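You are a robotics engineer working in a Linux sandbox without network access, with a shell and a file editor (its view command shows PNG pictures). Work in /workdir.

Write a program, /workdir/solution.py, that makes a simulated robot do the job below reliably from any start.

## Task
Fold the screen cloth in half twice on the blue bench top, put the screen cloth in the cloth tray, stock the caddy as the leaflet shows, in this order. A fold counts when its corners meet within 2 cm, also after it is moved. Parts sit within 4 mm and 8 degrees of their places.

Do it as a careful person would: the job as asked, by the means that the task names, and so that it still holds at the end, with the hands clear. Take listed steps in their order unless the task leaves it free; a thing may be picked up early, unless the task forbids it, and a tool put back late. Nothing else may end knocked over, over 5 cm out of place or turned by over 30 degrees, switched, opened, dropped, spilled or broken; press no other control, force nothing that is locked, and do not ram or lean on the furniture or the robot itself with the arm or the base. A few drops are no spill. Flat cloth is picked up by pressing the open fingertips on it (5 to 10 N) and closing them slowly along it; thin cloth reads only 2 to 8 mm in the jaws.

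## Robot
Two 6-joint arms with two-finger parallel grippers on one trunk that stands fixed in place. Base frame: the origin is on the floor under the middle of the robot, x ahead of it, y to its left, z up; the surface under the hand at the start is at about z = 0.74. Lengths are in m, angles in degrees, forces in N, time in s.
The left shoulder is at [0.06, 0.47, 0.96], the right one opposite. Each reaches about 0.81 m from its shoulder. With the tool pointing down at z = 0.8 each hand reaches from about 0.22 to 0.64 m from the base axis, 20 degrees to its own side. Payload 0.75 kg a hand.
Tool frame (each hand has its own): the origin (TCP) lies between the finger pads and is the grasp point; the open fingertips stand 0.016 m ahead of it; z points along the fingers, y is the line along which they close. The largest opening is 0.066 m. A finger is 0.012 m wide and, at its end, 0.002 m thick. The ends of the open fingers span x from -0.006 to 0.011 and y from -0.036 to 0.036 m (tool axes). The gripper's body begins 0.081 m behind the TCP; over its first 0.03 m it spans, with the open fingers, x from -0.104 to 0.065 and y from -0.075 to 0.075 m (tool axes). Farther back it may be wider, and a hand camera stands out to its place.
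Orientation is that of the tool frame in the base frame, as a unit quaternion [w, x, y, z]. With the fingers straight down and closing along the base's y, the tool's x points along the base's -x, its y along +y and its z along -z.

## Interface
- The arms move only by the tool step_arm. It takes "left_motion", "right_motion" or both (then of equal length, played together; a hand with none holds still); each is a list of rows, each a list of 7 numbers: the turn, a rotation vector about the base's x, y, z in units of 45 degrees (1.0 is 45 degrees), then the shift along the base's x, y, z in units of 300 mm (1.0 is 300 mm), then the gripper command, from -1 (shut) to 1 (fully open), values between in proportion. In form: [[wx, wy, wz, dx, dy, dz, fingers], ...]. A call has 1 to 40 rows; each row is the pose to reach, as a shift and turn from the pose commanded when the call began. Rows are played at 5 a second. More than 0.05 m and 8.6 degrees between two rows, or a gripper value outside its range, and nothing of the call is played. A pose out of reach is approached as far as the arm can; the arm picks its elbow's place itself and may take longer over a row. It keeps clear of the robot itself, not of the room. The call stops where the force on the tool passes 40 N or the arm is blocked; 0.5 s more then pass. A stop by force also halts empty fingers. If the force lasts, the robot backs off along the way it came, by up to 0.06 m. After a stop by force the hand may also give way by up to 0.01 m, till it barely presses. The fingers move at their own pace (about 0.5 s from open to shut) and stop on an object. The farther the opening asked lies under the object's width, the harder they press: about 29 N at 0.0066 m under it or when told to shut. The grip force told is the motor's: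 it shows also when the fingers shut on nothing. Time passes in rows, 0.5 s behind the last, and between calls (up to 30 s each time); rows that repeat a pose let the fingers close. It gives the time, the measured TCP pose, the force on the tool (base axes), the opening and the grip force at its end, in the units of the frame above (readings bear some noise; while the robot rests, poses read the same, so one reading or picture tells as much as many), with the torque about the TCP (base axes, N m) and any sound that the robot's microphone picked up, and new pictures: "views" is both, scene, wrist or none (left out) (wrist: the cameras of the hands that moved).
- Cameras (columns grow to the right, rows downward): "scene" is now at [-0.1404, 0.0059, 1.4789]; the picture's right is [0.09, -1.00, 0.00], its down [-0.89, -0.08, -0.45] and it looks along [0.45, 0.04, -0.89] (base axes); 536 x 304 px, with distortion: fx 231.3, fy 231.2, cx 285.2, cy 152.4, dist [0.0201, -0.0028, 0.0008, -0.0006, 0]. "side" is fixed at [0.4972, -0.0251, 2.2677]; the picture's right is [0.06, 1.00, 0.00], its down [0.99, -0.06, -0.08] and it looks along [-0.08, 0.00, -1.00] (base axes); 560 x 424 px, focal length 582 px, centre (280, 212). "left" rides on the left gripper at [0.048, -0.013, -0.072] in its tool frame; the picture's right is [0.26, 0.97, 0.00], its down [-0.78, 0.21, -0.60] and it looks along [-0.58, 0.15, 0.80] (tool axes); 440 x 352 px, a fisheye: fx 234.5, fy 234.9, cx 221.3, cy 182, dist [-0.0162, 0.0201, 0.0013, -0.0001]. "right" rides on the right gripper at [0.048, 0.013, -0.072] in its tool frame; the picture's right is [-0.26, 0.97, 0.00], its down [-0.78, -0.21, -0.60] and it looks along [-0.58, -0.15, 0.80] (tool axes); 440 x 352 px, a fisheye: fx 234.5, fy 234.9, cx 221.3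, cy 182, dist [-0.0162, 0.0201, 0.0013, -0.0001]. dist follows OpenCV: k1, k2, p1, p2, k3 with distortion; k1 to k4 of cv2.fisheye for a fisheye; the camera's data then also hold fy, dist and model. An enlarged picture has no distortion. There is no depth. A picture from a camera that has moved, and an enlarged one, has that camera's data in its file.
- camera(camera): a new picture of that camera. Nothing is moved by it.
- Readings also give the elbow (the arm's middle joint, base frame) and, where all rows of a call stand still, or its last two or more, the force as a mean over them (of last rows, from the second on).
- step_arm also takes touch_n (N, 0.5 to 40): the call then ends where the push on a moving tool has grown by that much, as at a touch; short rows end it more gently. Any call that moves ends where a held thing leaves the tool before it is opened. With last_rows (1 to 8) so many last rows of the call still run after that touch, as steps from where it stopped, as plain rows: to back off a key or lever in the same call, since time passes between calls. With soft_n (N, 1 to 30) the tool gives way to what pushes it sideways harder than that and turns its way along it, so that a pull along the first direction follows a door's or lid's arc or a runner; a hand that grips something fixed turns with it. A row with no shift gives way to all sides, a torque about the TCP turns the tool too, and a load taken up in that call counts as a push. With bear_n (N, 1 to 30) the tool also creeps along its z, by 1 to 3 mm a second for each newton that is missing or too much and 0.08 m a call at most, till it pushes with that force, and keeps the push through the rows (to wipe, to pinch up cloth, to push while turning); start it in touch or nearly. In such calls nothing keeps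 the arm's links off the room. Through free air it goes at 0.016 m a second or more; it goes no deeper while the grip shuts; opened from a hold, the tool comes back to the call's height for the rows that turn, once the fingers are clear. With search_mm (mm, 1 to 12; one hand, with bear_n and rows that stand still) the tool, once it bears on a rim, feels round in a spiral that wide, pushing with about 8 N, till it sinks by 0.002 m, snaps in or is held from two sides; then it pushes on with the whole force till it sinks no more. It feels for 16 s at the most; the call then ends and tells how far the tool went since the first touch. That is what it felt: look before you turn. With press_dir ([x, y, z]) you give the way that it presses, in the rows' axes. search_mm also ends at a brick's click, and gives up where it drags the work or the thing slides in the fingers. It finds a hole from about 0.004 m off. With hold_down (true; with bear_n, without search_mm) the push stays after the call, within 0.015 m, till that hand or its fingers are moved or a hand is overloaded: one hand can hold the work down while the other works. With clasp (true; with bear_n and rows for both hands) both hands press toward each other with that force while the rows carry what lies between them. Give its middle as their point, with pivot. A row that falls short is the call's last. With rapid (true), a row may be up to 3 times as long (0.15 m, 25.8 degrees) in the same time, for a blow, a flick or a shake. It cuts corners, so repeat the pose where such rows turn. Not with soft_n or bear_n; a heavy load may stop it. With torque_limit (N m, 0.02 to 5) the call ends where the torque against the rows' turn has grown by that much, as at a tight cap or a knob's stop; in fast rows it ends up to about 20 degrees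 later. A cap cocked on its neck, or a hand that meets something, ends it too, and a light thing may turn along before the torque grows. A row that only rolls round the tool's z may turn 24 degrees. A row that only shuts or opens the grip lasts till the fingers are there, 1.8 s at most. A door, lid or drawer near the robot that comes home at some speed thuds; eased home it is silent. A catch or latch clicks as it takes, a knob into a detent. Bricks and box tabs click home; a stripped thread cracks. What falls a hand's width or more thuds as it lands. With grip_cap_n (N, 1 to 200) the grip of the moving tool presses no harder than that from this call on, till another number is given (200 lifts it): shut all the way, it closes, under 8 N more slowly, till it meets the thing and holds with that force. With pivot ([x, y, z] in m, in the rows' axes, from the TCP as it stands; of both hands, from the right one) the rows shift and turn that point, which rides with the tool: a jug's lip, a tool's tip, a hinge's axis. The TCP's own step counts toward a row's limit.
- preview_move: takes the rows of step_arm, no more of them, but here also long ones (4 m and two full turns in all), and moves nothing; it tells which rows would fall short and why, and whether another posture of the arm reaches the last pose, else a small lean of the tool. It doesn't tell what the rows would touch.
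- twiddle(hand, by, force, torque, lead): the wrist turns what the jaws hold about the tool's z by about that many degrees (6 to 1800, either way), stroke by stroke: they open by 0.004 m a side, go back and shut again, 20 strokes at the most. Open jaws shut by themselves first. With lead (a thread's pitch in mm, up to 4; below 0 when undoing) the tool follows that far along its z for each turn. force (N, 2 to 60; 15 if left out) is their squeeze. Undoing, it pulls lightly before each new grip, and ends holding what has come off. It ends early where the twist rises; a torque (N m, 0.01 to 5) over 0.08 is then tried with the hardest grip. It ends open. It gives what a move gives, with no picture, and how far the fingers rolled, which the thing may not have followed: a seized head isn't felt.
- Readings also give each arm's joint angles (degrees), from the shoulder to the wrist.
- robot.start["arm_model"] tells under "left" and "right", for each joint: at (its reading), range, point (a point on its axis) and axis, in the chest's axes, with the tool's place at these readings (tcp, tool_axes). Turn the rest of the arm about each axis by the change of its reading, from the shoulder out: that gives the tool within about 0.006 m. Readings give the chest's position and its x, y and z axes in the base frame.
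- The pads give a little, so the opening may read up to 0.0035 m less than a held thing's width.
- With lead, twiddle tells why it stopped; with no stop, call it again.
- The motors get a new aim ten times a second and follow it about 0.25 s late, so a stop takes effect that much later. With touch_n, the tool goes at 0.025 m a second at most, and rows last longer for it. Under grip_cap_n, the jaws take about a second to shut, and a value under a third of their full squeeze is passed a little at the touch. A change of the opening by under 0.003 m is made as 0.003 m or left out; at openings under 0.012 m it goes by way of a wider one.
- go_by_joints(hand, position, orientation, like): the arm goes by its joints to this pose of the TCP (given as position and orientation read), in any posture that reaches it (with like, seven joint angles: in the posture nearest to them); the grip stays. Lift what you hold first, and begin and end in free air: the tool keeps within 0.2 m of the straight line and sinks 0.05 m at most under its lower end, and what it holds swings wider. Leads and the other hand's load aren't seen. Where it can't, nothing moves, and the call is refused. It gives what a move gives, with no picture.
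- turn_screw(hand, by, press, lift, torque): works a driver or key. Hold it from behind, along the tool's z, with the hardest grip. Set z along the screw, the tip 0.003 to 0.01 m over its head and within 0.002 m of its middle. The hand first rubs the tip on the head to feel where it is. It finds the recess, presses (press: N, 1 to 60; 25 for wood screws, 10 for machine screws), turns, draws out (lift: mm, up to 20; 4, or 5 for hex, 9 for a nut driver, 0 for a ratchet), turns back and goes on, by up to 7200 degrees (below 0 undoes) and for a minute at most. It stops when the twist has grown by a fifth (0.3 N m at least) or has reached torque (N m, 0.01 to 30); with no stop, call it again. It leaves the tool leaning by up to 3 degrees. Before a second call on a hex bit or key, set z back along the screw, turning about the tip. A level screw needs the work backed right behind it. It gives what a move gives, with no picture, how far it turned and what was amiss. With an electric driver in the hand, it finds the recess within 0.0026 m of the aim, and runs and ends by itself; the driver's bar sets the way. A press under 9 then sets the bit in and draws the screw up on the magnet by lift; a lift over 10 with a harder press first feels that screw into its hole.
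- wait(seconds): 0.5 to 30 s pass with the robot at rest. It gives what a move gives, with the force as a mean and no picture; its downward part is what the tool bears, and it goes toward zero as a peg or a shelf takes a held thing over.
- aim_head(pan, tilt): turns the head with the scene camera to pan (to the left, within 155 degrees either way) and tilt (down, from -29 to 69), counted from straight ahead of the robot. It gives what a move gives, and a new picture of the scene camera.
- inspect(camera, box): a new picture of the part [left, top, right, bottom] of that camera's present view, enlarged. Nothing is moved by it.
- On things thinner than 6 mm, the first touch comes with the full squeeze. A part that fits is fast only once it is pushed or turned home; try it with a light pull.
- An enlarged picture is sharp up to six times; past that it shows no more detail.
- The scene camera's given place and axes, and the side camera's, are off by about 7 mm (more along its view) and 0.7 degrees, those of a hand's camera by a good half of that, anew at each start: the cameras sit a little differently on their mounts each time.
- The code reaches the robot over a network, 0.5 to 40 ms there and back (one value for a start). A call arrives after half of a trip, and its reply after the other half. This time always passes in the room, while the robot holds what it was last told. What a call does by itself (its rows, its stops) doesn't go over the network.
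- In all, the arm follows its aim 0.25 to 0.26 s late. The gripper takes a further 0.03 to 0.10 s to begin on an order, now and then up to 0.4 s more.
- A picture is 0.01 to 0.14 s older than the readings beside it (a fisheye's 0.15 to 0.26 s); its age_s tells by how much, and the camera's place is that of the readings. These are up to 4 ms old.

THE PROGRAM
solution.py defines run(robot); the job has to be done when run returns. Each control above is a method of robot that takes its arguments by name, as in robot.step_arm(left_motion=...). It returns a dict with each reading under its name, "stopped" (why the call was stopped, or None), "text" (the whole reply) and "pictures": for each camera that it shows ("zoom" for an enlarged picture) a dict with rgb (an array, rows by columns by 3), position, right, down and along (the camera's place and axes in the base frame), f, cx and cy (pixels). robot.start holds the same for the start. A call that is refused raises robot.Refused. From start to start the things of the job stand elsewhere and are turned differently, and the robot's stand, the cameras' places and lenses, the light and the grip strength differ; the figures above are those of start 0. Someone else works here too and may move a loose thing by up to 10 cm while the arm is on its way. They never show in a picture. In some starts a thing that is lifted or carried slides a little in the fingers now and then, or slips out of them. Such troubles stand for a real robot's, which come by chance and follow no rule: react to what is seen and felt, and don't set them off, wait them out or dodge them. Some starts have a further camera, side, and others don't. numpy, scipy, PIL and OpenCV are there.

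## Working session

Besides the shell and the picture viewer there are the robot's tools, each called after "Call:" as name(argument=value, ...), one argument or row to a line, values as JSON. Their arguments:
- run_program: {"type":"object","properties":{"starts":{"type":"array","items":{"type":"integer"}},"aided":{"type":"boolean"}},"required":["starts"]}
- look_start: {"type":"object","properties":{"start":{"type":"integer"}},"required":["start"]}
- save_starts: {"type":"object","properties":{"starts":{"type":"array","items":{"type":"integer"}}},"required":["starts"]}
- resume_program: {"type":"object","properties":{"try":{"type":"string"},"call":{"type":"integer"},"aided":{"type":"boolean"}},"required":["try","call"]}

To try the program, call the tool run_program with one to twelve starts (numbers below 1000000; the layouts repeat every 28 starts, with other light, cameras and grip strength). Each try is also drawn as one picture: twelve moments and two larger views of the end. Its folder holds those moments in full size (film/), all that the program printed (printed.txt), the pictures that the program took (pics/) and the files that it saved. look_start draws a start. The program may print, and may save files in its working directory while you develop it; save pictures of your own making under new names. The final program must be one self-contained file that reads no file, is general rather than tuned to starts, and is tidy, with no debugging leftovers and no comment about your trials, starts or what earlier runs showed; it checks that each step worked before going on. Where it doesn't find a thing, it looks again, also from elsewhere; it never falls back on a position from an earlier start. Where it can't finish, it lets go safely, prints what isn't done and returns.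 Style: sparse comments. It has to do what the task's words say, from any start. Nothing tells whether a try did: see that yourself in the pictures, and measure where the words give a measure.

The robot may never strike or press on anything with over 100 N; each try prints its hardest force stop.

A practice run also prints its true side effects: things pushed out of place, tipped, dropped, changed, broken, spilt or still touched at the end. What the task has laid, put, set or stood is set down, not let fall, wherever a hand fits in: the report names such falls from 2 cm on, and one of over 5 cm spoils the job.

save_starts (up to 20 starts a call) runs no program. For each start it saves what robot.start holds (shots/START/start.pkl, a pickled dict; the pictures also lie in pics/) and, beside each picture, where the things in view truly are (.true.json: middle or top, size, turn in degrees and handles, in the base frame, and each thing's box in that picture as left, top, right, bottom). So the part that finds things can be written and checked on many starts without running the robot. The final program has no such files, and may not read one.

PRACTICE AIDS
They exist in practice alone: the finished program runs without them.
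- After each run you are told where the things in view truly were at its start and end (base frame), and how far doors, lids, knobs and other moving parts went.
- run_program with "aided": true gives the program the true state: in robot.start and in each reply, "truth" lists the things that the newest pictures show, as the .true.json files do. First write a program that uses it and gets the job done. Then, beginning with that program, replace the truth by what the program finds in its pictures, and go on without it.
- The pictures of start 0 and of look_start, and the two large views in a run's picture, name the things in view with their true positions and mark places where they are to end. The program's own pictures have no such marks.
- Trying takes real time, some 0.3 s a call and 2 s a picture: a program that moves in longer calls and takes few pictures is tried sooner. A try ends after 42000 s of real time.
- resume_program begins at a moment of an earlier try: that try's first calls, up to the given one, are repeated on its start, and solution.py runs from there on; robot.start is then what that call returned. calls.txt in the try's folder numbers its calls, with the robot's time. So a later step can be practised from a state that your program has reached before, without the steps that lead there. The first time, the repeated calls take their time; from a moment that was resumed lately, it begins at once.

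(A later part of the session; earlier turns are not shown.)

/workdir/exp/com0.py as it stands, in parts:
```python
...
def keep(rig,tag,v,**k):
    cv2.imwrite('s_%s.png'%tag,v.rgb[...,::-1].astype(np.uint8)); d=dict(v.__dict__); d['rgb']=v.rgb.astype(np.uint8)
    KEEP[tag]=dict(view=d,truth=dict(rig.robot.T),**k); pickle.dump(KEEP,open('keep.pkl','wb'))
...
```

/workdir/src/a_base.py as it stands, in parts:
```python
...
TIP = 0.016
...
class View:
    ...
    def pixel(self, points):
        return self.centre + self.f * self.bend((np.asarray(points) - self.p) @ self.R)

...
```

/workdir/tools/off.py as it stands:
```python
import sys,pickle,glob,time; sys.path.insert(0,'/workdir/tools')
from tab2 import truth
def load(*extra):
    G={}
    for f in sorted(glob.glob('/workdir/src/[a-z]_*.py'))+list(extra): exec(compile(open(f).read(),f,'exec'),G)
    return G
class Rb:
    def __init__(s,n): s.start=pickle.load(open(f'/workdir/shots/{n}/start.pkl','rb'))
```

```bash
cd /workdir
cat >> tools/off.py <<'E'
def views(G,run,start):
    K=pickle.load(open(f'/workdir/runs/{run}_start{start}/keep.pkl','rb'))
    for k in K.values():
        v=G['View'].__new__(G['View']); v.__dict__.update(k['view']); v.rgb=v.rgb.astype('float32'); k['view']=v
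    return K
E
cat > /tmp/t2.py <<'E'
import sys; sys.path.insert(0,'/workdir/tools')
from off import *
G=load(); globals().update(G); ims=[]
for s in(29,31,37,54,55,47):
    k=views(G,'024',s)['gw']; v=k['view']; im=v.rgb[...,::-1].astype(np.uint8).copy(); Q=np.array(k['truth']['screen cloth']['own_corners']); Q[:,:2]+=k['D']
    im=cv2.resize(im,None,fx=2,fy=2,interpolation=cv2.INTER_CUBIC)
    p,R=v.tool; tips=np.array([[x,y*v.gap/2,TIP] for x in(.0082,-.0023) for y in(-1,1)])@R.T+p
    for i,q in enumerate(v.pixel(np.r_[Q,tips])): cv2.circle(im,tuple((2*q+.5).round().astype(int).tolist()),2,[(255,0,0),(0,0,255),(255,0,255),(0,160,0)][i] if i<4 else (255,255,255),-1)
    ims.append(im[100:540,160:720]); print(s,(k['D']*1000).round(1))
cv2.imwrite('/workdir/v/m.png',np.vstack([np.hstack(ims[:3]),np.hstack(ims[3:])]))
E
python /tmp/t2.py
```

```text
29 [ 0.1 -0.5]
31 [-4.3 -2.9]
37 [-4.3  2.5]
54 [-4.7  0. ]
55 [-5.5 -0.1]
47 [-1.2  0.4]
```

View /workdir/v/m.png

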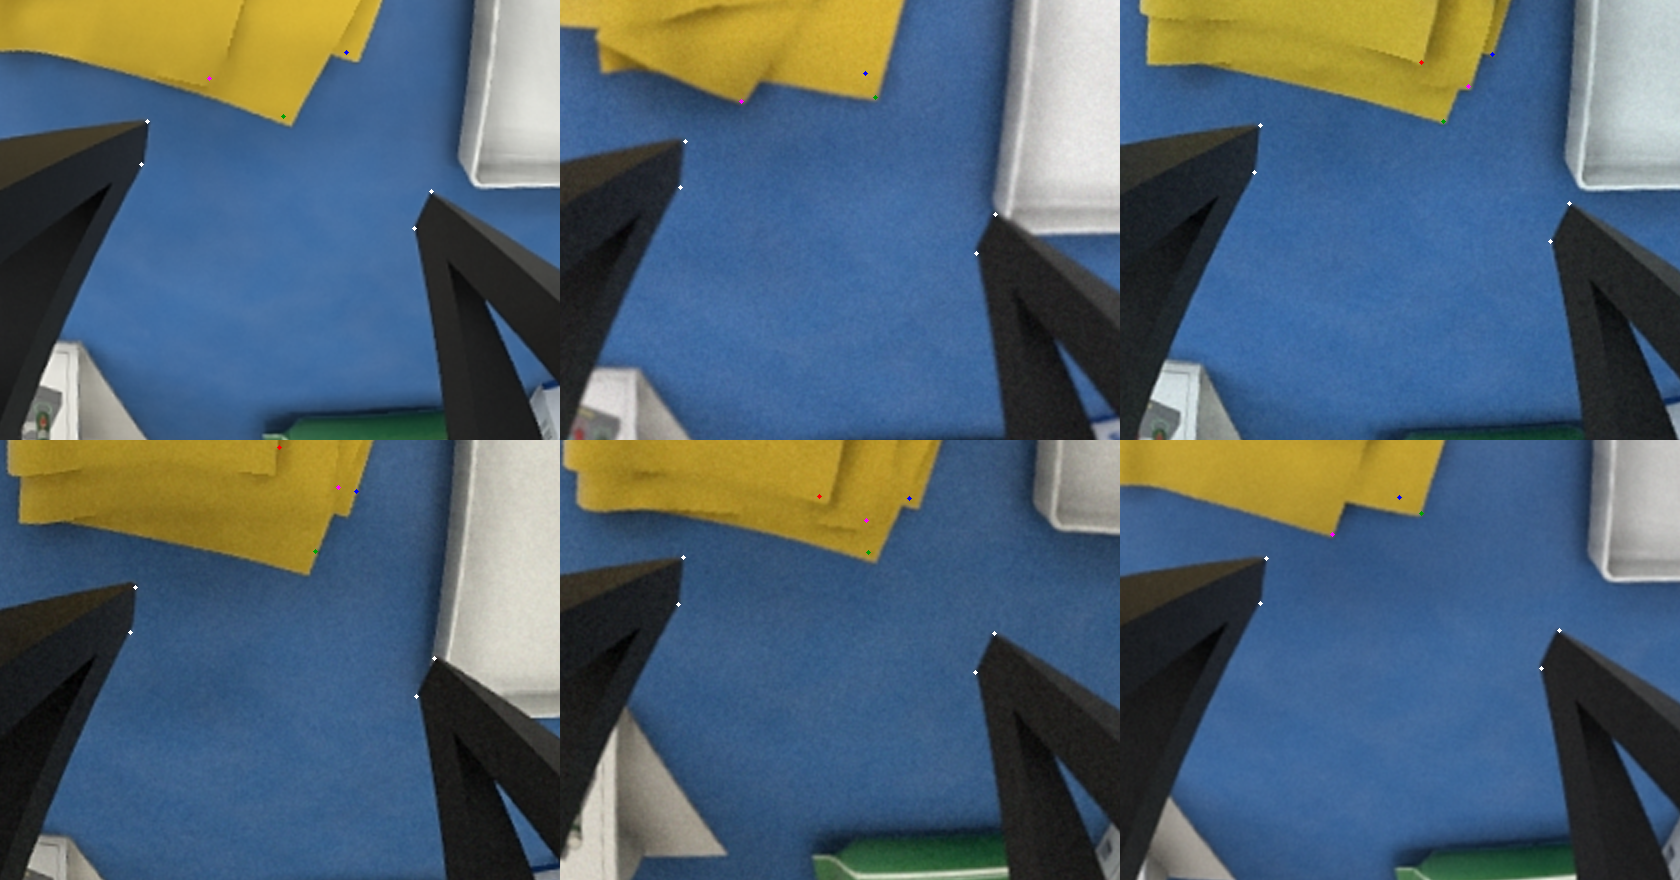

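```bash
cd /workdir; wc -l src/*.py exp/d_cloth.py exp/com0.py exp/dbg.py exp/tru.py exp/e19.py exp/e21.py; cat src/a_base.py src/b_rig.py
```

```text
  170 src/a_base.py
  284 src/b_rig.py
   50 src/c_room.py
  119 src/c_see.py
  216 exp/d_cloth.py
   38 exp/com0.py
   26 exp/dbg.py
    7 exp/tru.py
   21 exp/e19.py
   18 exp/e21.py
  949 total
"""Fold the screen cloth twice, lay it in its tray and stock the cleaning caddy."""
import cv2
import numpy as np
from scipy.ndimage import gaussian_filter1d
from scipy.optimize import least_squares
from scipy.spatial import cKDTree
from scipy.spatial.transform import Rotation

HANDS = ("left", "right")
BENCH = 0.74
CLOTH_Z = BENCH + 0.001
CLOTH_SIDE = 0.30
TIP = 0.016
PAD_X = 0.003
FULL_GAP = 0.066
FRICTION = 4.5
STIFFNESS = 1300
UP = np.array([0.0, 0.0, 1.0])


class Failed(Exception):
    pass


def norm(v):
    return np.linalg.norm(v, axis=-1)


def unit(v):
    v = np.asarray(v, float)
    return v / (norm(v)[..., None] + 1e-12)


def left_of(v):
    return np.stack([-v[..., 1], v[..., 0]], -1)


def cross2(a, b):
    return a[..., 0] * b[..., 1] - a[..., 1] * b[..., 0]


def bearing(v):
    return np.degrees(np.arctan2(v[..., 1], v[..., 0]))


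def toward(degrees):
    return np.stack([np.cos(np.radians(degrees)), np.sin(np.radians(degrees))], -1)


def wrap(degrees):
    return (degrees + 180) % 360 - 180


def at(xy, z):
    xy = np.asarray(xy, float)[..., :2]
    return np.concatenate([xy, np.broadcast_to(z, xy.shape[:-1])[..., None]], -1)


def turn(v):
    return cv2.Rodrigues(np.asarray(v, float))[0]


def turn_of(R):
    return Rotation.from_matrix(R).as_rotvec()


def axes(pose):
    """A pose is x, y, z, heading of the tool's -x, tilt of the fingers toward it, roll."""
    h, t, r = np.radians(pose[3:6])
    return turn([0, 0, h]) @ turn([0, -t, 0]) @ turn([r, 0, 0]) @ np.diag([-1.0, 1.0, -1.0])


def pose_of(p, R):
    h, t, r = Rotation.from_matrix(R @ np.diag([-1.0, 1.0, -1.0])).as_euler("ZYX", degrees=True)
    return np.array([*p, h, -t, r])


def raised(pose, by):
    return np.asarray(pose, float) + [0, 0, by, 0, 0, 0]


def rigid_fit(a, b):
    """Angle in degrees and shift that lay the plane points a on b."""
    a0, b0 = a - a.mean(0), b - b.mean(0)
    angle = np.degrees(np.arctan2(cross2(a0, b0).sum(), (a0 * b0).sum()))
    return angle, b.mean(0) - spun(a.mean(0), angle)


def spun(xy, degrees):
    c, s = toward(degrees)
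    return np.asarray(xy) @ np.array([[c, s], [-s, c]])


class View:
    """A picture with its lens; p and R are the camera's calibrated place and axes."""

    def __init__(self, picture, owner):
        self.owner = owner
        self.rgb = np.asarray(picture["rgb"], np.float32)
        self.f = np.array([picture["f"], picture.get("fy", picture["f"])])
        self.centre = np.array([picture["cx"], picture["cy"]])
        self.lens, self.dist = picture.get("model"), picture.get("dist")
        R = Rotation.from_matrix(np.array([picture[k] for k in ("right", "down", "along")]).T).as_matrix()
        self.given = self.p, self.R = np.array(picture["position"], float), R
        self.size = np.array(self.rgb.shape[1::-1])

    def bend(self, d):
        x, y, z = d[..., 0], d[..., 1], d[..., 2]
        if self.lens == "fisheye":
            r = np.hypot(x, y) + 1e-12
            t = np.arctan2(r, z)
            return d[..., :2] * (t * np.polyval([*self.dist[::-1], 1], t * t) / r)[..., None]
        z = np.maximum(z, 1e-3)
        a, b = x / z, y / z
        if self.dist is None:
            return np.stack([a, b], -1)
        k1, k2, p1, p2, k3 = self.dist
        r2 = np.minimum(a * a + b * b, 4)
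        m = 1 + r2 * (k1 + r2 * (k2 + r2 * k3))
        return np.stack([a * m + 2 * p1 * a * b + p2 * (r2 + 2 * a * a),
                         b * m + 2 * p2 * a * b + p1 * (r2 + 2 * b * b)], -1)

    def pixel(self, points):
        return self.centre + self.f * self.bend((np.asarray(points) - self.p) @ self.R)

    def rays(self, pixels):
        want = (np.asarray(pixels, float) - self.centre) / self.f
        guess = want.copy()
        for _ in range(8):
            if self.lens == "fisheye":
                t = norm(guess)[..., None] + 1e-12
                d = np.concatenate([guess / t * np.sin(t), np.cos(t)], -1)
            else:
                d = at(guess, 1.0)
            guess += want - self.bend(d)
        return unit(d)

    def ground(self, pixels, z):
        return meet_level(self.p, self.R, self.rays(pixels), z)

    def shows(self, pixels, margin=2):
        return ((pixels >= margin) & (pixels < self.size - 1 - margin)).all(-1)


def meet_level(p, R, rays, z):
    d = rays @ R.T
    return p[:2] + d[..., :2] * ((z - p[2]) / np.minimum(d[..., 2], -1e-3))[..., None]


def sample(image, pixels, outside=0.0):
    flat = np.asarray(pixels, np.float32).reshape(-1, 2)
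    n = len(flat)
    grid = np.concatenate([flat, np.zeros((1024 - n % 1024, 2), np.float32)]).reshape(-1, 1024, 2)
    out = cv2.remap(image, grid, None, cv2.INTER_LINEAR, borderValue=(outside,) * 4)
    return out.reshape((-1,) + image.shape[2:])[:n].reshape(pixels.shape[:-1] + image.shape[2:])


def blur(image, sigma):
    return cv2.GaussianBlur(np.asarray(image, np.float32), (0, 0), sigma)


def disc(radius):
    return cv2.getStructuringElement(cv2.MORPH_ELLIPSE, (2 * radius + 1,) * 2)


def grown(mask, radius):
    change = cv2.dilate if radius > 0 else cv2.erode
    return change(mask.astype(np.uint8), disc(abs(radius))) > 0


class Arm:
    JOINTS = [0, 1, 3, 4, 5, 6]
    PLAY = np.radians([0.15, 0.85, 0.4, 0.12, 0.28, 0.1])
    REACH = 0.592

    def __init__(self, start, hand):
        model, chest = start["arm_model"][hand], np.array(start["chest position"])
        self.home = np.radians(model["at"])[self.JOINTS]
        self.range = np.radians(model["range"])[self.JOINTS]
        self.points = np.array(model["point"])[self.JOINTS] + chest
        self.dirs = unit(np.array(model["axis"])[self.JOINTS])
        self.tcp = np.array(model["tcp"]) + chest
        self.tool = Rotation.from_matrix(np.array(model["tool_axes"]).T).as_matrix()
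        self.shoulder = self.points[1]
        self.hand_length = norm(self.tcp - self.points[4])
        self.slack = np.zeros(6)
        self.order = float(np.clip(start[hand + "_finger_gap"], 0, FULL_GAP))

    def chain(self, q):
        R, t, points, dirs = np.eye(3), np.zeros(3), [], []
        for point, axis, angle in zip(self.points, self.dirs, q - self.home):
            points.append(R @ point + t)
            dirs.append(R @ axis)
            Q = turn(dirs[-1] * angle)
            R, t = Q @ R, Q @ (t - points[-1]) + points[-1]
        return R @ self.tcp + t, R @ self.tool, np.array(points), np.array(dirs)

    def forward(self, q):
        return self.chain(q)[:2]

    def inverse(self, p, R, q, reach=REACH + 0.012):
        wrist = p - R[:, 2] * self.hand_length - self.shoulder
        p = p - unit(wrist) * max(0.0, norm(wrist) - reach)
        for _ in range(40):
            here, now, points, dirs = self.chain(q)
            miss = np.r_[p - here, turn_of(R @ now.T)]
            if np.abs(miss).max() < 2e-5:
                break
            J = np.c_[np.cross(dirs, here - points), dirs].T
            step = np.linalg.solve(J.T @ J + 1e-6 * np.eye(6), J.T @ miss)
            q = q + step / max(1.0, np.abs(step).max() / 0.3)
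        return q

    def stretch(self, pose):
        return norm(pose[:3] - axes(pose)[:, 2] * self.hand_length - self.shoulder)

    def outward(self, xy):
        return bearing(np.asarray(xy)[..., :2] - self.shoulder[:2])

    def unwound(self, pose):
        """The same pose, its heading counted the way that the wrist can roll to it."""
        pose = np.array(pose, float)
        out = self.outward(pose)
        pose[3] = out + wrap(pose[3] - out)
        return pose


class Calibration:
    """Errors of the scene camera, the joints and the hand cameras, fitted to all that was seen."""
    SPAN = {"scene": slice(0, 6), "left": slice(6, 21), "right": slice(21, 36)}
    HAND_SPREAD = np.r_[[0.005] * 3, np.radians([0.4] * 3 + [1.5, 1, 1, 3, 3, 2]), [0.008] * 3]
    SPREAD = np.r_[[0.009] * 3, np.radians([0.7] * 3), HAND_SPREAD, HAND_SPREAD]

    def __init__(self, arms):
        self.arms, self.x, self.terms = arms, np.zeros(36), []

    def joint_error(self, hand, x=None):
        x = (self.x if x is None else x)[self.SPAN[hand]]
        arm = self.arms[hand]
        return x[6:12], x[12:] + arm.tcp - arm.forward(arm.home + x[6:12])[0]

    def carried(self, hand, q, p, R, x=None):
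        """Where something truly is that the readings at joints q put at p, R."""
        offset, shift = self.joint_error(hand, x)
        (a, A), (b, B) = self.arms[hand].forward(q), self.arms[hand].forward(q + offset)
        return B @ A.T @ (p - a) + b + shift, B @ A.T @ R

    def mounted(self, view, x):
        (p, R), error = view.given, x[self.SPAN[view.owner]]
        return p + R @ error[:3], R @ turn(error[3:6])

    def camera(self, view, x):
        p, R = self.mounted(view, x)
        return (p, R) if view.owner == "scene" else self.carried(view.owner, view.q, p, R, x)

    def place(self, view):
        view.p, view.R = self.camera(view, self.x)
        if view.owner != "scene":
            view.tool = self.carried(view.owner, view.q, *view.read_tool)
        return view

    def add_tips(self, view, tips, pixels):
        p, R = view.read_tool
        points, rays = p + tips @ R.T, view.rays(pixels)

        def miss(x):
            c, C = self.mounted(view, x)
            return np.cross(unit((points - c) @ C), rays)[:, :2].ravel() / 0.004
        self.terms.append(((view.owner,), miss))

    def add_shared(self, view, pixels, scene, scene_pixels, z, spread, across=None):
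        """Points on a level that both views show; with across, only that direction is known."""
        rays, scene_rays = view.rays(pixels), scene.rays(scene_pixels)

        def miss(x):
            d = meet_level(*self.camera(view, x), rays, z) - meet_level(*self.camera(scene, x), scene_rays, z)
            return (d.ravel() if across is None else (d * across).sum(1)) / spread
        self.terms.append(((view.owner, "scene"), miss))

    def add_pattern(self, view, pixels, pattern, z, spread):
        rays = view.rays(pixels)

        def miss(x):
            seen = meet_level(*self.camera(view, x), rays, z)
            angle, shift = rigid_fit(pattern, seen)
            return (spun(pattern, angle) + shift - seen).ravel() / spread
        self.terms.append(((view.owner,), miss))

    def add_touch(self, hand, q, tip, z):
        self.terms.append(((hand,), lambda x: (self.carried(hand, q, tip, np.eye(3), x)[0][2:] - z) / 0.0015))

    def solve(self, rounds=4):
        for _ in range(rounds):
            H, g = np.eye(36), self.x / self.SPREAD
            for owners, miss in self.terms:
                r = miss(self.x)
                J = np.zeros((len(r), 36))
                for i in np.concatenate([np.arange(36)[self.SPAN[o]] for o in owners]):
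                    x = self.x.copy()
                    x[i] += 1e-3 * self.SPREAD[i]
                    J[:, i] = (miss(x) - r) / 1e-3
                w = 1 / (1 + (r / 1.5) ** 2)
                H, g = H + J.T @ (J * w[:, None]), g + J.T @ (r * w)
            self.x = self.x - np.linalg.solve(H, g) * self.SPREAD


class Rig:
    """The robot in calibrated poses, with the play of its joints taken up."""

    def __init__(self, robot):
        self.robot, self.reading = robot, dict(robot.start)
        self.arms = {hand: Arm(robot.start, hand) for hand in HANDS}
        self.calibration = Calibration(self.arms)
        self.whole = View(robot.start["pictures"]["scene"], "scene")

    def note(self, reply):
        self.reading.update(reply)
        return reply

    def read_tool(self, hand):
        w, x, y, z = self.reading[hand + "_orientation"]
        return np.array(self.reading[hand + "_position"]), Rotation.from_quat([x, y, z, w]).as_matrix()

    def joints(self, hand):
        rough = np.radians(self.reading[hand + "_joint angles"])[Arm.JOINTS]
        return self.arms[hand].inverse(*self.read_tool(hand), rough)

    def pose(self, hand):
        true = self.calibration.carried(hand, self.joints(hand), *self.read_tool(hand))
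        return self.arms[hand].unwound(pose_of(*true))

    def gap(self, hand):
        return self.reading[hand + "_finger_gap"]

    def aim_head(self, pan, tilt):
        self.whole = View(self.note(self.robot.aim_head(pan=pan, tilt=tilt))["pictures"]["scene"], "scene")

    def scene(self):
        self.whole = View(self.robot.camera(camera="scene")["pictures"]["scene"], "scene")
        return self.calibration.place(self.whole)

    def zoom(self, points):
        """An enlarged scene picture that holds these points."""
        pixels = self.calibration.place(self.whole).pixel(np.reshape(points, (-1, 3)))
        size = self.whole.size
        half = size / 2 * np.clip(((np.ptp(pixels, axis=0) + 6) / size).max(), 1 / 6, 1)
        middle = np.clip((pixels.min(0) + pixels.max(0)) / 2, half, size - half)
        box = [int(v) for v in np.r_[middle - half, middle + half]]
        return self.calibration.place(View(self.robot.inspect(camera="scene", box=box)["pictures"]["zoom"], "scene"))

    def wrist(self, hand):
        view = View(self.robot.camera(camera=hand)["pictures"][hand], hand)
        view.q, view.read_tool, view.gap = self.joints(hand), self.read_tool(hand), self.gap(hand)
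        return self.calibration.place(view)

    def move(self, paths, gaps=None, pace=0.03, rest=1, **options):
        """Leads each hand through its poses, all in step; False if the way was cut short."""
        paths = {h: np.array([self.pose(h)] + [self.arms[h].unwound(p) for p in np.reshape(path, (-1, 6))])
                 for h, path in paths.items()}
        length = np.max([np.maximum(norm(np.diff(p[:, :3], axis=0)) / pace, norm(np.diff(p[:, 3:], axis=0)) / 5.5)
                         for p in paths.values()], axis=0)
        marks = np.concatenate([k + np.linspace(0, 1, int(n) + 2)[1:] for k, n in enumerate(length)])
        marks = np.r_[marks, [marks[-1]] * rest]
        for hand, gap in (gaps or {}).items():
            self.arms[hand].order = gap
        for part in np.array_split(marks, (len(marks) + 39) // 40):
            motions, aims = {}, {}
            for hand, path in paths.items():
                poses = np.array([np.interp(part, np.arange(len(path)), column) for column in path.T]).T
                motions[hand + "_motion"], aims[hand] = self.rows(hand, poses)
            reply = self.note(self.robot.step_arm(**motions, **options))
            for hand, aim in aims.items():
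                self.arms[hand].slack = np.clip(aim - self.joints(hand), -Arm.PLAY, Arm.PLAY)
            if reply["stopped"]:
                return False
        return True

    def rows(self, hand, poses):
        arm, q, rows = self.arms[hand], self.joints(hand), []
        offset, shift = self.calibration.joint_error(hand)
        slack = arm.slack
        p0, R0 = arm.forward(q + slack)
        step = np.zeros(6)
        for pose in poses:
            q_next = arm.inverse(pose[:3] - shift, axes(pose), q + offset, Arm.REACH + 0.003) - offset
            slack, q = np.clip(slack + 8 * (q_next - q), -Arm.PLAY, Arm.PLAY), q_next
            p, R = arm.forward(q + slack)
            want = np.r_[turn_of(R @ R0.T), p - p0]
            change = np.r_[turn_of(turn(want[:3]) @ turn(step[:3]).T), want[3:] - step[3:]]
            change /= max(1.0, norm(change[:3]) / np.radians(8.4), norm(change[3:]) / 0.049)
            step = np.r_[turn_of(turn(change[:3]) @ turn(step[:3])), step[3:] + change[3:]]
            rows.append([*(step[:3] / (np.pi / 4)).tolist(), *(step[3:] / 0.3).tolist(), self.jaws(arm.order)])
        return rows, q + slack

    @staticmethod
    def jaws(gap):
        return float(np.clip(2 * gap / FULL_GAP - 1, -1, 1))

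    def settle(self, goals, within=0.0015, tries=4, **options):
        for _ in range(tries):
            off = {h: goal for h, goal in goals.items() if self.miss(h, goal) > within}
            if not off:
                break
            if not self.move(off, pace=0.012, **options):
                return False
        return True

    def push(self, steps, **options):
        """Plain rows of turn (degrees), shift and opening, which keep whatever the hand bears on."""
        motions, aims = {}, {}
        for hand, rows in steps.items():
            arm, q, rows = self.arms[hand], self.joints(hand), np.reshape(rows, (-1, 7))
            motions[hand + "_motion"] = [[*(r[:3] / 45).tolist(), *(r[3:6] / 0.3).tolist(), self.jaws(r[6])] for r in rows]
            p, R = arm.forward(q + arm.slack)
            aims[hand] = arm.inverse(p + rows[-1, 3:6], turn(np.radians(rows[-1, :3])) @ R, q + arm.slack)
            arm.order = rows[-1, 6]
        stopped = self.note(self.robot.step_arm(**motions, **options))["stopped"]
        for hand, aim in aims.items():
            self.arms[hand].slack = (aim - self.joints(hand)) * ("force" not in (stopped or ""))
        return not stopped

    def press(self, goals, force=6.0):
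        """Lowers the hands till they bear on what lies under them; True if all do."""
        falling = dict(goals)
        for _ in range(14):
            before, steps = {h: self.pose(h) for h in falling}, {}
            for hand, goal in falling.items():
                missing = FRICTION + force - self.reading[hand + "_force"][2]
                step = np.clip(before[hand][2] - goal[2], 0, 0.012) + np.clip(missing / STIFFNESS, 0.001, 0.003)
                level = np.degrees(turn_of(axes(goal) @ axes(before[hand]).T)) * [0.5, 0.5, 0]
                steps[hand] = [*np.clip(level, -0.5, 0.5), 0, 0, -step, self.arms[hand].order]
            if not self.push(steps):
                return False
            for hand, row in steps.items():
                stalled = before[hand][2] - self.pose(hand)[2] < -0.6 * row[5]
                if stalled and self.reading[hand + "_force"][2] > FRICTION + force - 1:
                    del falling[hand]
            if not falling:
                return True
        return False

    def miss(self, hand, goal):
        pose = self.pose(hand)
        return max(norm(pose[:3] - goal[:3]), 0.08 * norm(turn_of(axes(goal) @ axes(pose).T)))

    def grip(self, gaps, rows=1, rest=0, **options):
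        motions = {}
        for hand, gap in gaps.items():
            steps = np.r_[np.linspace(self.arms[hand].order, gap, rows + 1)[1:], [gap] * rest]
            motions[hand + "_motion"] = [[0.0] * 6 + [self.jaws(g)] for g in steps]
            self.arms[hand].order = gap
        return self.note(self.robot.step_arm(**motions, **options))
```

```bash
cd /workdir; cat src/c_see.py src/c_room.py exp/dbg.py exp/tru.py exp/com0.py
```

```text
FINGER_RIM = np.array([[0.0108, 0.0068, 0.005], [0.0082, 0.0005, TIP], [-0.0023, 0.0, TIP], [-0.0062, 0.001, 0.005]])


def find_tips(views):
    """The outer corners of the two open fingertips: tool points and their pixels."""
    view = views[-1]
    (p, R), (c, C) = view.read_tool, view.given
    light = blur(np.log(np.max([v.rgb.max(2) for v in views], axis=0) + 20), 0.7)
    shifts = np.stack(np.meshgrid(*[np.arange(-24, 24.1, 0.5)] * 2), -1).reshape(-1, 2)
    tips, pixels = [], []
    for side in (-1, 1):
        rim = (FINGER_RIM + [0, view.gap / 2, 0]) * [1, side, 1]
        rim_pixels = view.centre + view.f * view.bend((p + rim @ R.T - c) @ C)
        score = 0
        for a, b in zip(rim_pixels[:-1], rim_pixels[1:]):
            out = left_of(unit(b - a)) * -np.sign(cross2(b - a, rim_pixels.mean(0) - a))
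            line = np.linspace(a, b, 10)[1:-1] + shifts[:, None]
            score = score + np.minimum(sample(light, line + 1.2 * out) - sample(light, line - 1.2 * out), 0.8).mean(1)
        if score.max() < 0.8:
            return None
        tips.append(rim[1])
        pixels.append(rim_pixels[1] + shifts[score.argmax()])
    return np.array(tips), np.array(pixels)


def yellow(rgb):
    r, g, b = np.moveaxis(rgb, -1, 0)
    return (g - b > 0.2 * g + 12) & (g > 0.64 * r) & (g < 1.08 * r) & (r > 0.42 * np.percentile(r, 97))


def blue(rgb):
    r, g, b = np.moveaxis(rgb, -1, 0)
    return (b - r > 0.3 * b + 6) & (b > 1.1 * g) & (g > 1.1 * r)


def largest(mask):
    count, labels, stats, _ = cv2.connectedComponentsWithStats(mask.astype(np.uint8))
    return labels == 1 + stats[1:, cv2.CC_STAT_AREA].argmax() if count > 1 else np.zeros_like(mask, bool)


def cloth_rim(view, mask=None):
    """Pixels where the cloth borders on the bench, and their outward directions."""
    rgb = blur(view.rgb, 0.8)
    mask = largest(yellow(rgb)) if mask is None else mask
    contours = cv2.findContours(mask.astype(np.uint8), cv2.RETR_EXTERNAL, cv2.CHAIN_APPROX_NONE)[0]
    if not contours:
        return np.zeros((0, 2)), np.zeros((0, 2))
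    rim = gaussian_filter1d(max(contours, key=len)[:, 0].astype(float), 1.5, axis=0, mode="wrap")
    out = left_of(unit(np.roll(rim, -3, 0) - np.roll(rim, 3, 0)))
    steps = np.arange(-4, 4.1, 0.25)
    across = sample(rgb[..., 0] - rgb[..., 2], rim[:, None] + out[:, None] * steps[:, None])
    inner, outer = across[:, :4].mean(1, keepdims=True), across[:, -4:].mean(1, keepdims=True)
    share = np.clip((across - outer) / np.maximum(inner - outer, 1), 0, 1).mean(1)
    good = (sample(blue(rgb).astype(np.float32), rim + 4 * out) > 0.9) & view.shows(rim, 6)
    return (rim + out * (8.25 * share - 4.125)[:, None])[good], out[good]


def rim_on_bench(view, pixels, out):
    points = view.ground(pixels, CLOTH_Z)
    along = unit(view.ground(pixels + left_of(out), CLOTH_Z) - points)
    normals = left_of(along)
    return points, normals * np.sign((normals * (view.ground(pixels + out, CLOTH_Z) - points)).sum(1))[:, None]


def match_rim(rig, view, scene):
    """Ties a hand camera to the scene camera by the cloth's rim; False if they do not agree."""
    calibration = rig.calibration
    scene_pixels, scene_out = cloth_rim(scene)
    pixels, out = cloth_rim(view)
    if min(len(pixels), len(scene_pixels)) < 60:
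        return False
    known, known_normals = rim_on_bench(calibration.place(scene), scene_pixels, scene_out)
    keep = np.linspace(0, len(pixels) - 1, 60).astype(int)
    pixels, out = pixels[keep], out[keep]
    tree = cKDTree(np.c_[known, 0.04 * known_normals])
    before = calibration.x.copy(), list(calibration.terms)
    for reach, spread in ((0.06, 0.02), (0.025, 0.008), (0.012, 0.003)):
        points, normals = rim_on_bench(calibration.place(view), pixels, out)
        distance, nearest = tree.query(np.c_[points, 0.04 * normals])
        good = distance < reach
        if good.sum() < 20:
            calibration.x, calibration.terms = before
            return False
        calibration.terms = list(before[1])
        calibration.add_shared(view, pixels[good], scene, scene_pixels[nearest[good]], CLOTH_Z, spread,
                               known_normals[nearest[good]])
        calibration.solve(2)
    calibration.place(scene)
    return True


def quad_corners(points, normals):
    """Corners, anticlockwise, of the four-sided rim; None if a side is missing."""
    if len(points) < 40:
        return None
    angle = np.degrees(np.angle(np.exp(4j * np.radians(bearing(normals))).sum())) / 4
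    sides = []
    for out in toward(angle + np.array([0, 90, 180, 270])):
        side = points[normals @ out > 0.85]
        if len(side) < 8:
            return None
        sides.append((out, side[np.abs(side @ out - np.median(side @ out)) < 0.02]))
    corners = []
    for pair in zip(sides, sides[1:] + sides[:1]):
        corner = sum(out * np.median(side @ out) for out, side in pair)
        for _ in range(2):
            lines = []
            for out, side in pair:
                if len(side) < 5:
                    return None
                far = norm(side - corner)
                near = side[far < max(0.07, 2.5 * far.min())].astype(np.float32)
                dx, dy, x, y = cv2.fitLine(near if len(near) > 4 else side.astype(np.float32), cv2.DIST_L1, 0, 1e-4, 1e-3)[:, 0]
                lines.append(([-dy, dx], dx * y - dy * x))
            corner = np.linalg.lstsq(*map(np.array, zip(*lines)), rcond=None)[0]
        corners.append(corner)
    return np.array(corners, float)


def block(low, high, step=0.016):
    sides = [np.linspace(a, b, int(np.ceil((b - a) / step)) + 1) for a, b in zip(low, high)]
    return np.stack(np.meshgrid(*sides), -1).reshape(-1, 3)


FINGER = np.array([[TIP, 0.006, 0.002], [-0.007, 0.013, 0.012], [-0.027, 0.020, 0.022], [-0.037, 0.024, 0.026],
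                   [-0.050, 0.030, 0.028], [-0.075, 0.022, 0.028]])
BODY = {hand: np.vstack([block([-0.022, -0.077, -0.074], [0.022, 0.077, -0.074]),
                         block([-0.037, -0.077, -0.094], [0.033, 0.077, -0.094]),
                         block([0.041, y - 0.014, -0.097], [0.069, y + 0.014, -0.069], 0.028),
                         block([-0.115, -0.022, -0.14], [-0.06, 0.022, -0.097], 0.028),
                         *[at(0.037 * toward(np.arange(0, 360, 45)), z) for z in (-0.12, -0.15, -0.18)]])
        for hand, y in zip(HANDS, (-0.016, 0.016))}


def hand_points(hand, gap):
    """Points on the hand's outside, in its tool frame."""
    levels = np.arange(TIP, -0.076, -0.0113)
    wide, thick = (np.interp(-levels, -FINGER[:, 0], FINGER[:, k]) for k in (1, 2))
    fingers = [np.c_[PAD_X + x * wide, side * (gap / 2 + y * thick), levels]
               for side in (-1, 1) for x, y in ((-1, 0.2), (-1, 1), (0, 1), (1, 1), (1, 0.2))]
    return np.vstack([*fingers, BODY[hand]])


class Solid:
    """An upright box with rounded corners; without sides it is a cylinder."""

    def __init__(self, centre, top, sides=(0, 0), radius=0.0, angle=0.0):
        self.centre, self.top, self.angle = np.array(centre[:2], float), top, angle
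        self.half, self.radius = np.array(sides) / 2, radius

    def distance(self, points):
        out = np.abs(spun(points[..., :2] - self.centre, -self.angle)) - self.half
        beside = norm(np.maximum(out, 0)) + np.minimum(out.max(-1), 0) - self.radius
        above = points[..., 2] - self.top
        return np.hypot(np.maximum(beside, 0), np.maximum(above, 0)) + np.minimum(np.maximum(beside, above), 0)


TRUNK = Solid((0, 0), 0.84, (0.36, 1.4))


def clearance(points, solids):
    return min([0.1] + [solid.distance(points).min() for solid in solids])


def swept(hand, poses, gap):
    points = hand_points(hand, gap)
    return np.vstack([points @ axes(pose).T + pose[:3] for pose in poses])


import os,time,pickle
np.set_printoptions(precision=4,suppress=True,linewidth=200)
_LOG=open('log.txt','w',buffering=1)
def log(*a): print(*a,file=_LOG)
START=int(os.getcwd().split('start')[-1].split('_')[0]); K=START//28
class Spy:
    def __init__(s,rb): s.rb=rb; s.start=rb.start; s.Refused=rb.Refused; s.T={t['name']:t for t in rb.start.get('truth',[])}; s.T0=dict(s.T); s.n=0
    def __getattr__(s,n):
        def f(**k):
            r=getattr(s.rb,n)(**k); s.n+=1
            for t in r.get('truth',[]) or []: s.T[t['name']]=t
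            if r.get('stopped'): log('STOP call',s.n,r['stopped'])
            elif n=='step_arm' and any(w in r['text'] for w in('short','reach','could not','limit')): log('SHORT call',s.n,[l[max(0,max(l.find(w) for w in('short','reach','limit'))-100):][:200] for l in r['text'].split('\n') if any(w in l for w in('short','reach','could not','limit'))][0][-200:])
            return r
        return f
def st(rig,tag,*hs):
    for h in hs or HANDS: log(tag,'#',rig.robot.n,h,rig.pose(h).round(3),'gap',rig.gap(h),'F',rig.reading[h+'_force'],rig.reading[h+'_grip_force'])
def tc(rig): return np.array(rig.robot.T['screen cloth']['own_corners'])

_push=Rig.push
def _p(self,steps,**k):
    r=_push(self,steps,**k)
    for h,p in steps.items():
        if np.size(p)==7: log('  step',h,'%.1f got %.1f roll %.1f'%(p[5]*1000,(self.pose(h)[2]-0.74)*1000,self.pose(h)[5]),self.reading[h+'_force'])
    return r
Rig.push=_p
def true_solids(T,D=0):
    P={'solvent bottle':[(75,19),(93,10),(106,5)],'screen spray':[(80,16),(93,11),(108,7)],'air blower':[(52,22),(66,17),(108,7)]}
    S=[Solid(np.array(t['centre'][:2])+D,0.74+z/1000,radius=r/1000) for n,t in T.items() if n.split()[-1] in('bottle','spray','tube','blower','brush','torch','tub') for z,r in P.get(n,[(t['size'][2]*1000,t['size'][0]*500)])]
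    t=T['cleaning caddy']; S.append(Solid(np.array(t['centre'][:2])+D,0.769,t['size'][:2],0,t['yaw']))
    b=np.array(T['blue bench top']['top'][:2]); t=T.get('cloth tray inside',{'top':b+[-.15,.335],'yaw':0})
    S.append(Solid(np.array(t['top'][:2])+D,0.765,(.22,.22),0,t['yaw']))
    return S+[TRUNK], b[0]-0.345
PARK={'left':np.array([0.35,0.52,1.04,0,0,0]),'right':np.array([0.32,-0.6,1.04,0,0,0])}
def box(c,r,z=0.74): return at(np.asarray(c)[:2]+np.array([[r,r],[r,-r],[-r,r],[-r,-r]]),z)
def corners_now(rig,scene):
    rig.calibration.place(scene); return quad_corners(*rim_on_bench(scene,*cloth_rim(scene)))
def tip_pose(xy,z,heading,tilt=0,lean=(0,0)):
    R=turn([*np.radians(lean),0])@axes([0,0,0,heading,tilt,0]); return pose_of(at(xy,z+0.005*abs(np.sin(np.radians(tilt))))-R@[PAD_X,0,TIP],R)
def prepare(rig):
    rig.move(PARK,{h:FULL_GAP for h in HANDS},pace=0.04); rig.aim_head(0,50)
    c=np.array(rig.robot.T0['screen cloth']['centre'][:2]); scene=rig.zoom(box(c,0.19)); V={h:[] for h in HANDS}
    for side,z,tw in((0.17,0.97,-25),(0.15,0.90,30)):
        g={}
        for h,s in(('left',1),('right',-1)):
            a=rig.arms[h]; xy=np.array([c[0]-0.08,c[1]+s*side]); d=xy-a.shoulder[:2]; xy=a.shoulder[:2]+unit(d)*min(norm(d),0.55)
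            g[h]=np.array([*xy,z,bearing(c-xy)+s*tw,0,0])
        rig.move(g,rest=3,pace=0.04)
        for h in HANDS: V[h].append(rig.wrist(h))
    for h in HANDS:
        rig.calibration.add_tips(V[h][-1],*find_tips(V[h]))
        for v in V[h]: log(h,match_rim(rig,v,scene))
    C=corners_now(rig,scene); T=tc(rig)[:,:2]
    log('corner err',np.array([C[norm(C-t).argmin()]-t for t in T]).ravel()*1000)
    return scene,np.array([C[norm(C-t).argmin()] for t in T])
def shot(rig,tag,c,r,z=0.75):
    v=rig.zoom(box(c,r,z)); cv2.imwrite('s_%s.png'%tag,v.rgb[...,::-1].astype(np.uint8)); return v
def wshot(rig,tag,h):
    v=rig.wrist(h); cv2.imwrite('s_%s.png'%tag,v.rgb[...,::-1].astype(np.uint8)); return v


KEEP={}
def state(rig,f,tag,D):
    t=rig.robot.T['screen cloth']; Q=np.array(t['own_corners']); L=np.c_[f.local(Q[:,:2]+D),Q[:,2]-0.741]*1000; R=(L-L[0]*[1,1,0])
    m=1000*norm(Q[:,None]-Q).max(); log('R',dict(tag=tag,L=L.round().astype(int).tolist(),top=t['top_z'],open=t['lies_open']))
    return L/1000, ' '.join('(%.0f %.0f %.0f)'%tuple(r) for r in R[[3,2,1]])+' max %.0f top %.0f'%(m,t['top_z']*1000-740)
def keep(rig,tag,v,**k):
    cv2.imwrite('s_%s.png'%tag,v.rgb[...,::-1].astype(np.uint8)); d=dict(v.__dict__); d['rgb']=v.rgb.astype(np.uint8)
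    KEEP[tag]=dict(view=d,truth=dict(rig.robot.T),**k); pickle.dump(KEEP,open('keep.pkl','wb'))
def aside(rig):
    p=rig.pose('left'); rig.move({'left':[np.r_[p[:2],max(p[2],0.88),p[3:]],np.r_[PARK['left'][:3],p[3]*0.5,0,0]]},pace=0.04)
```

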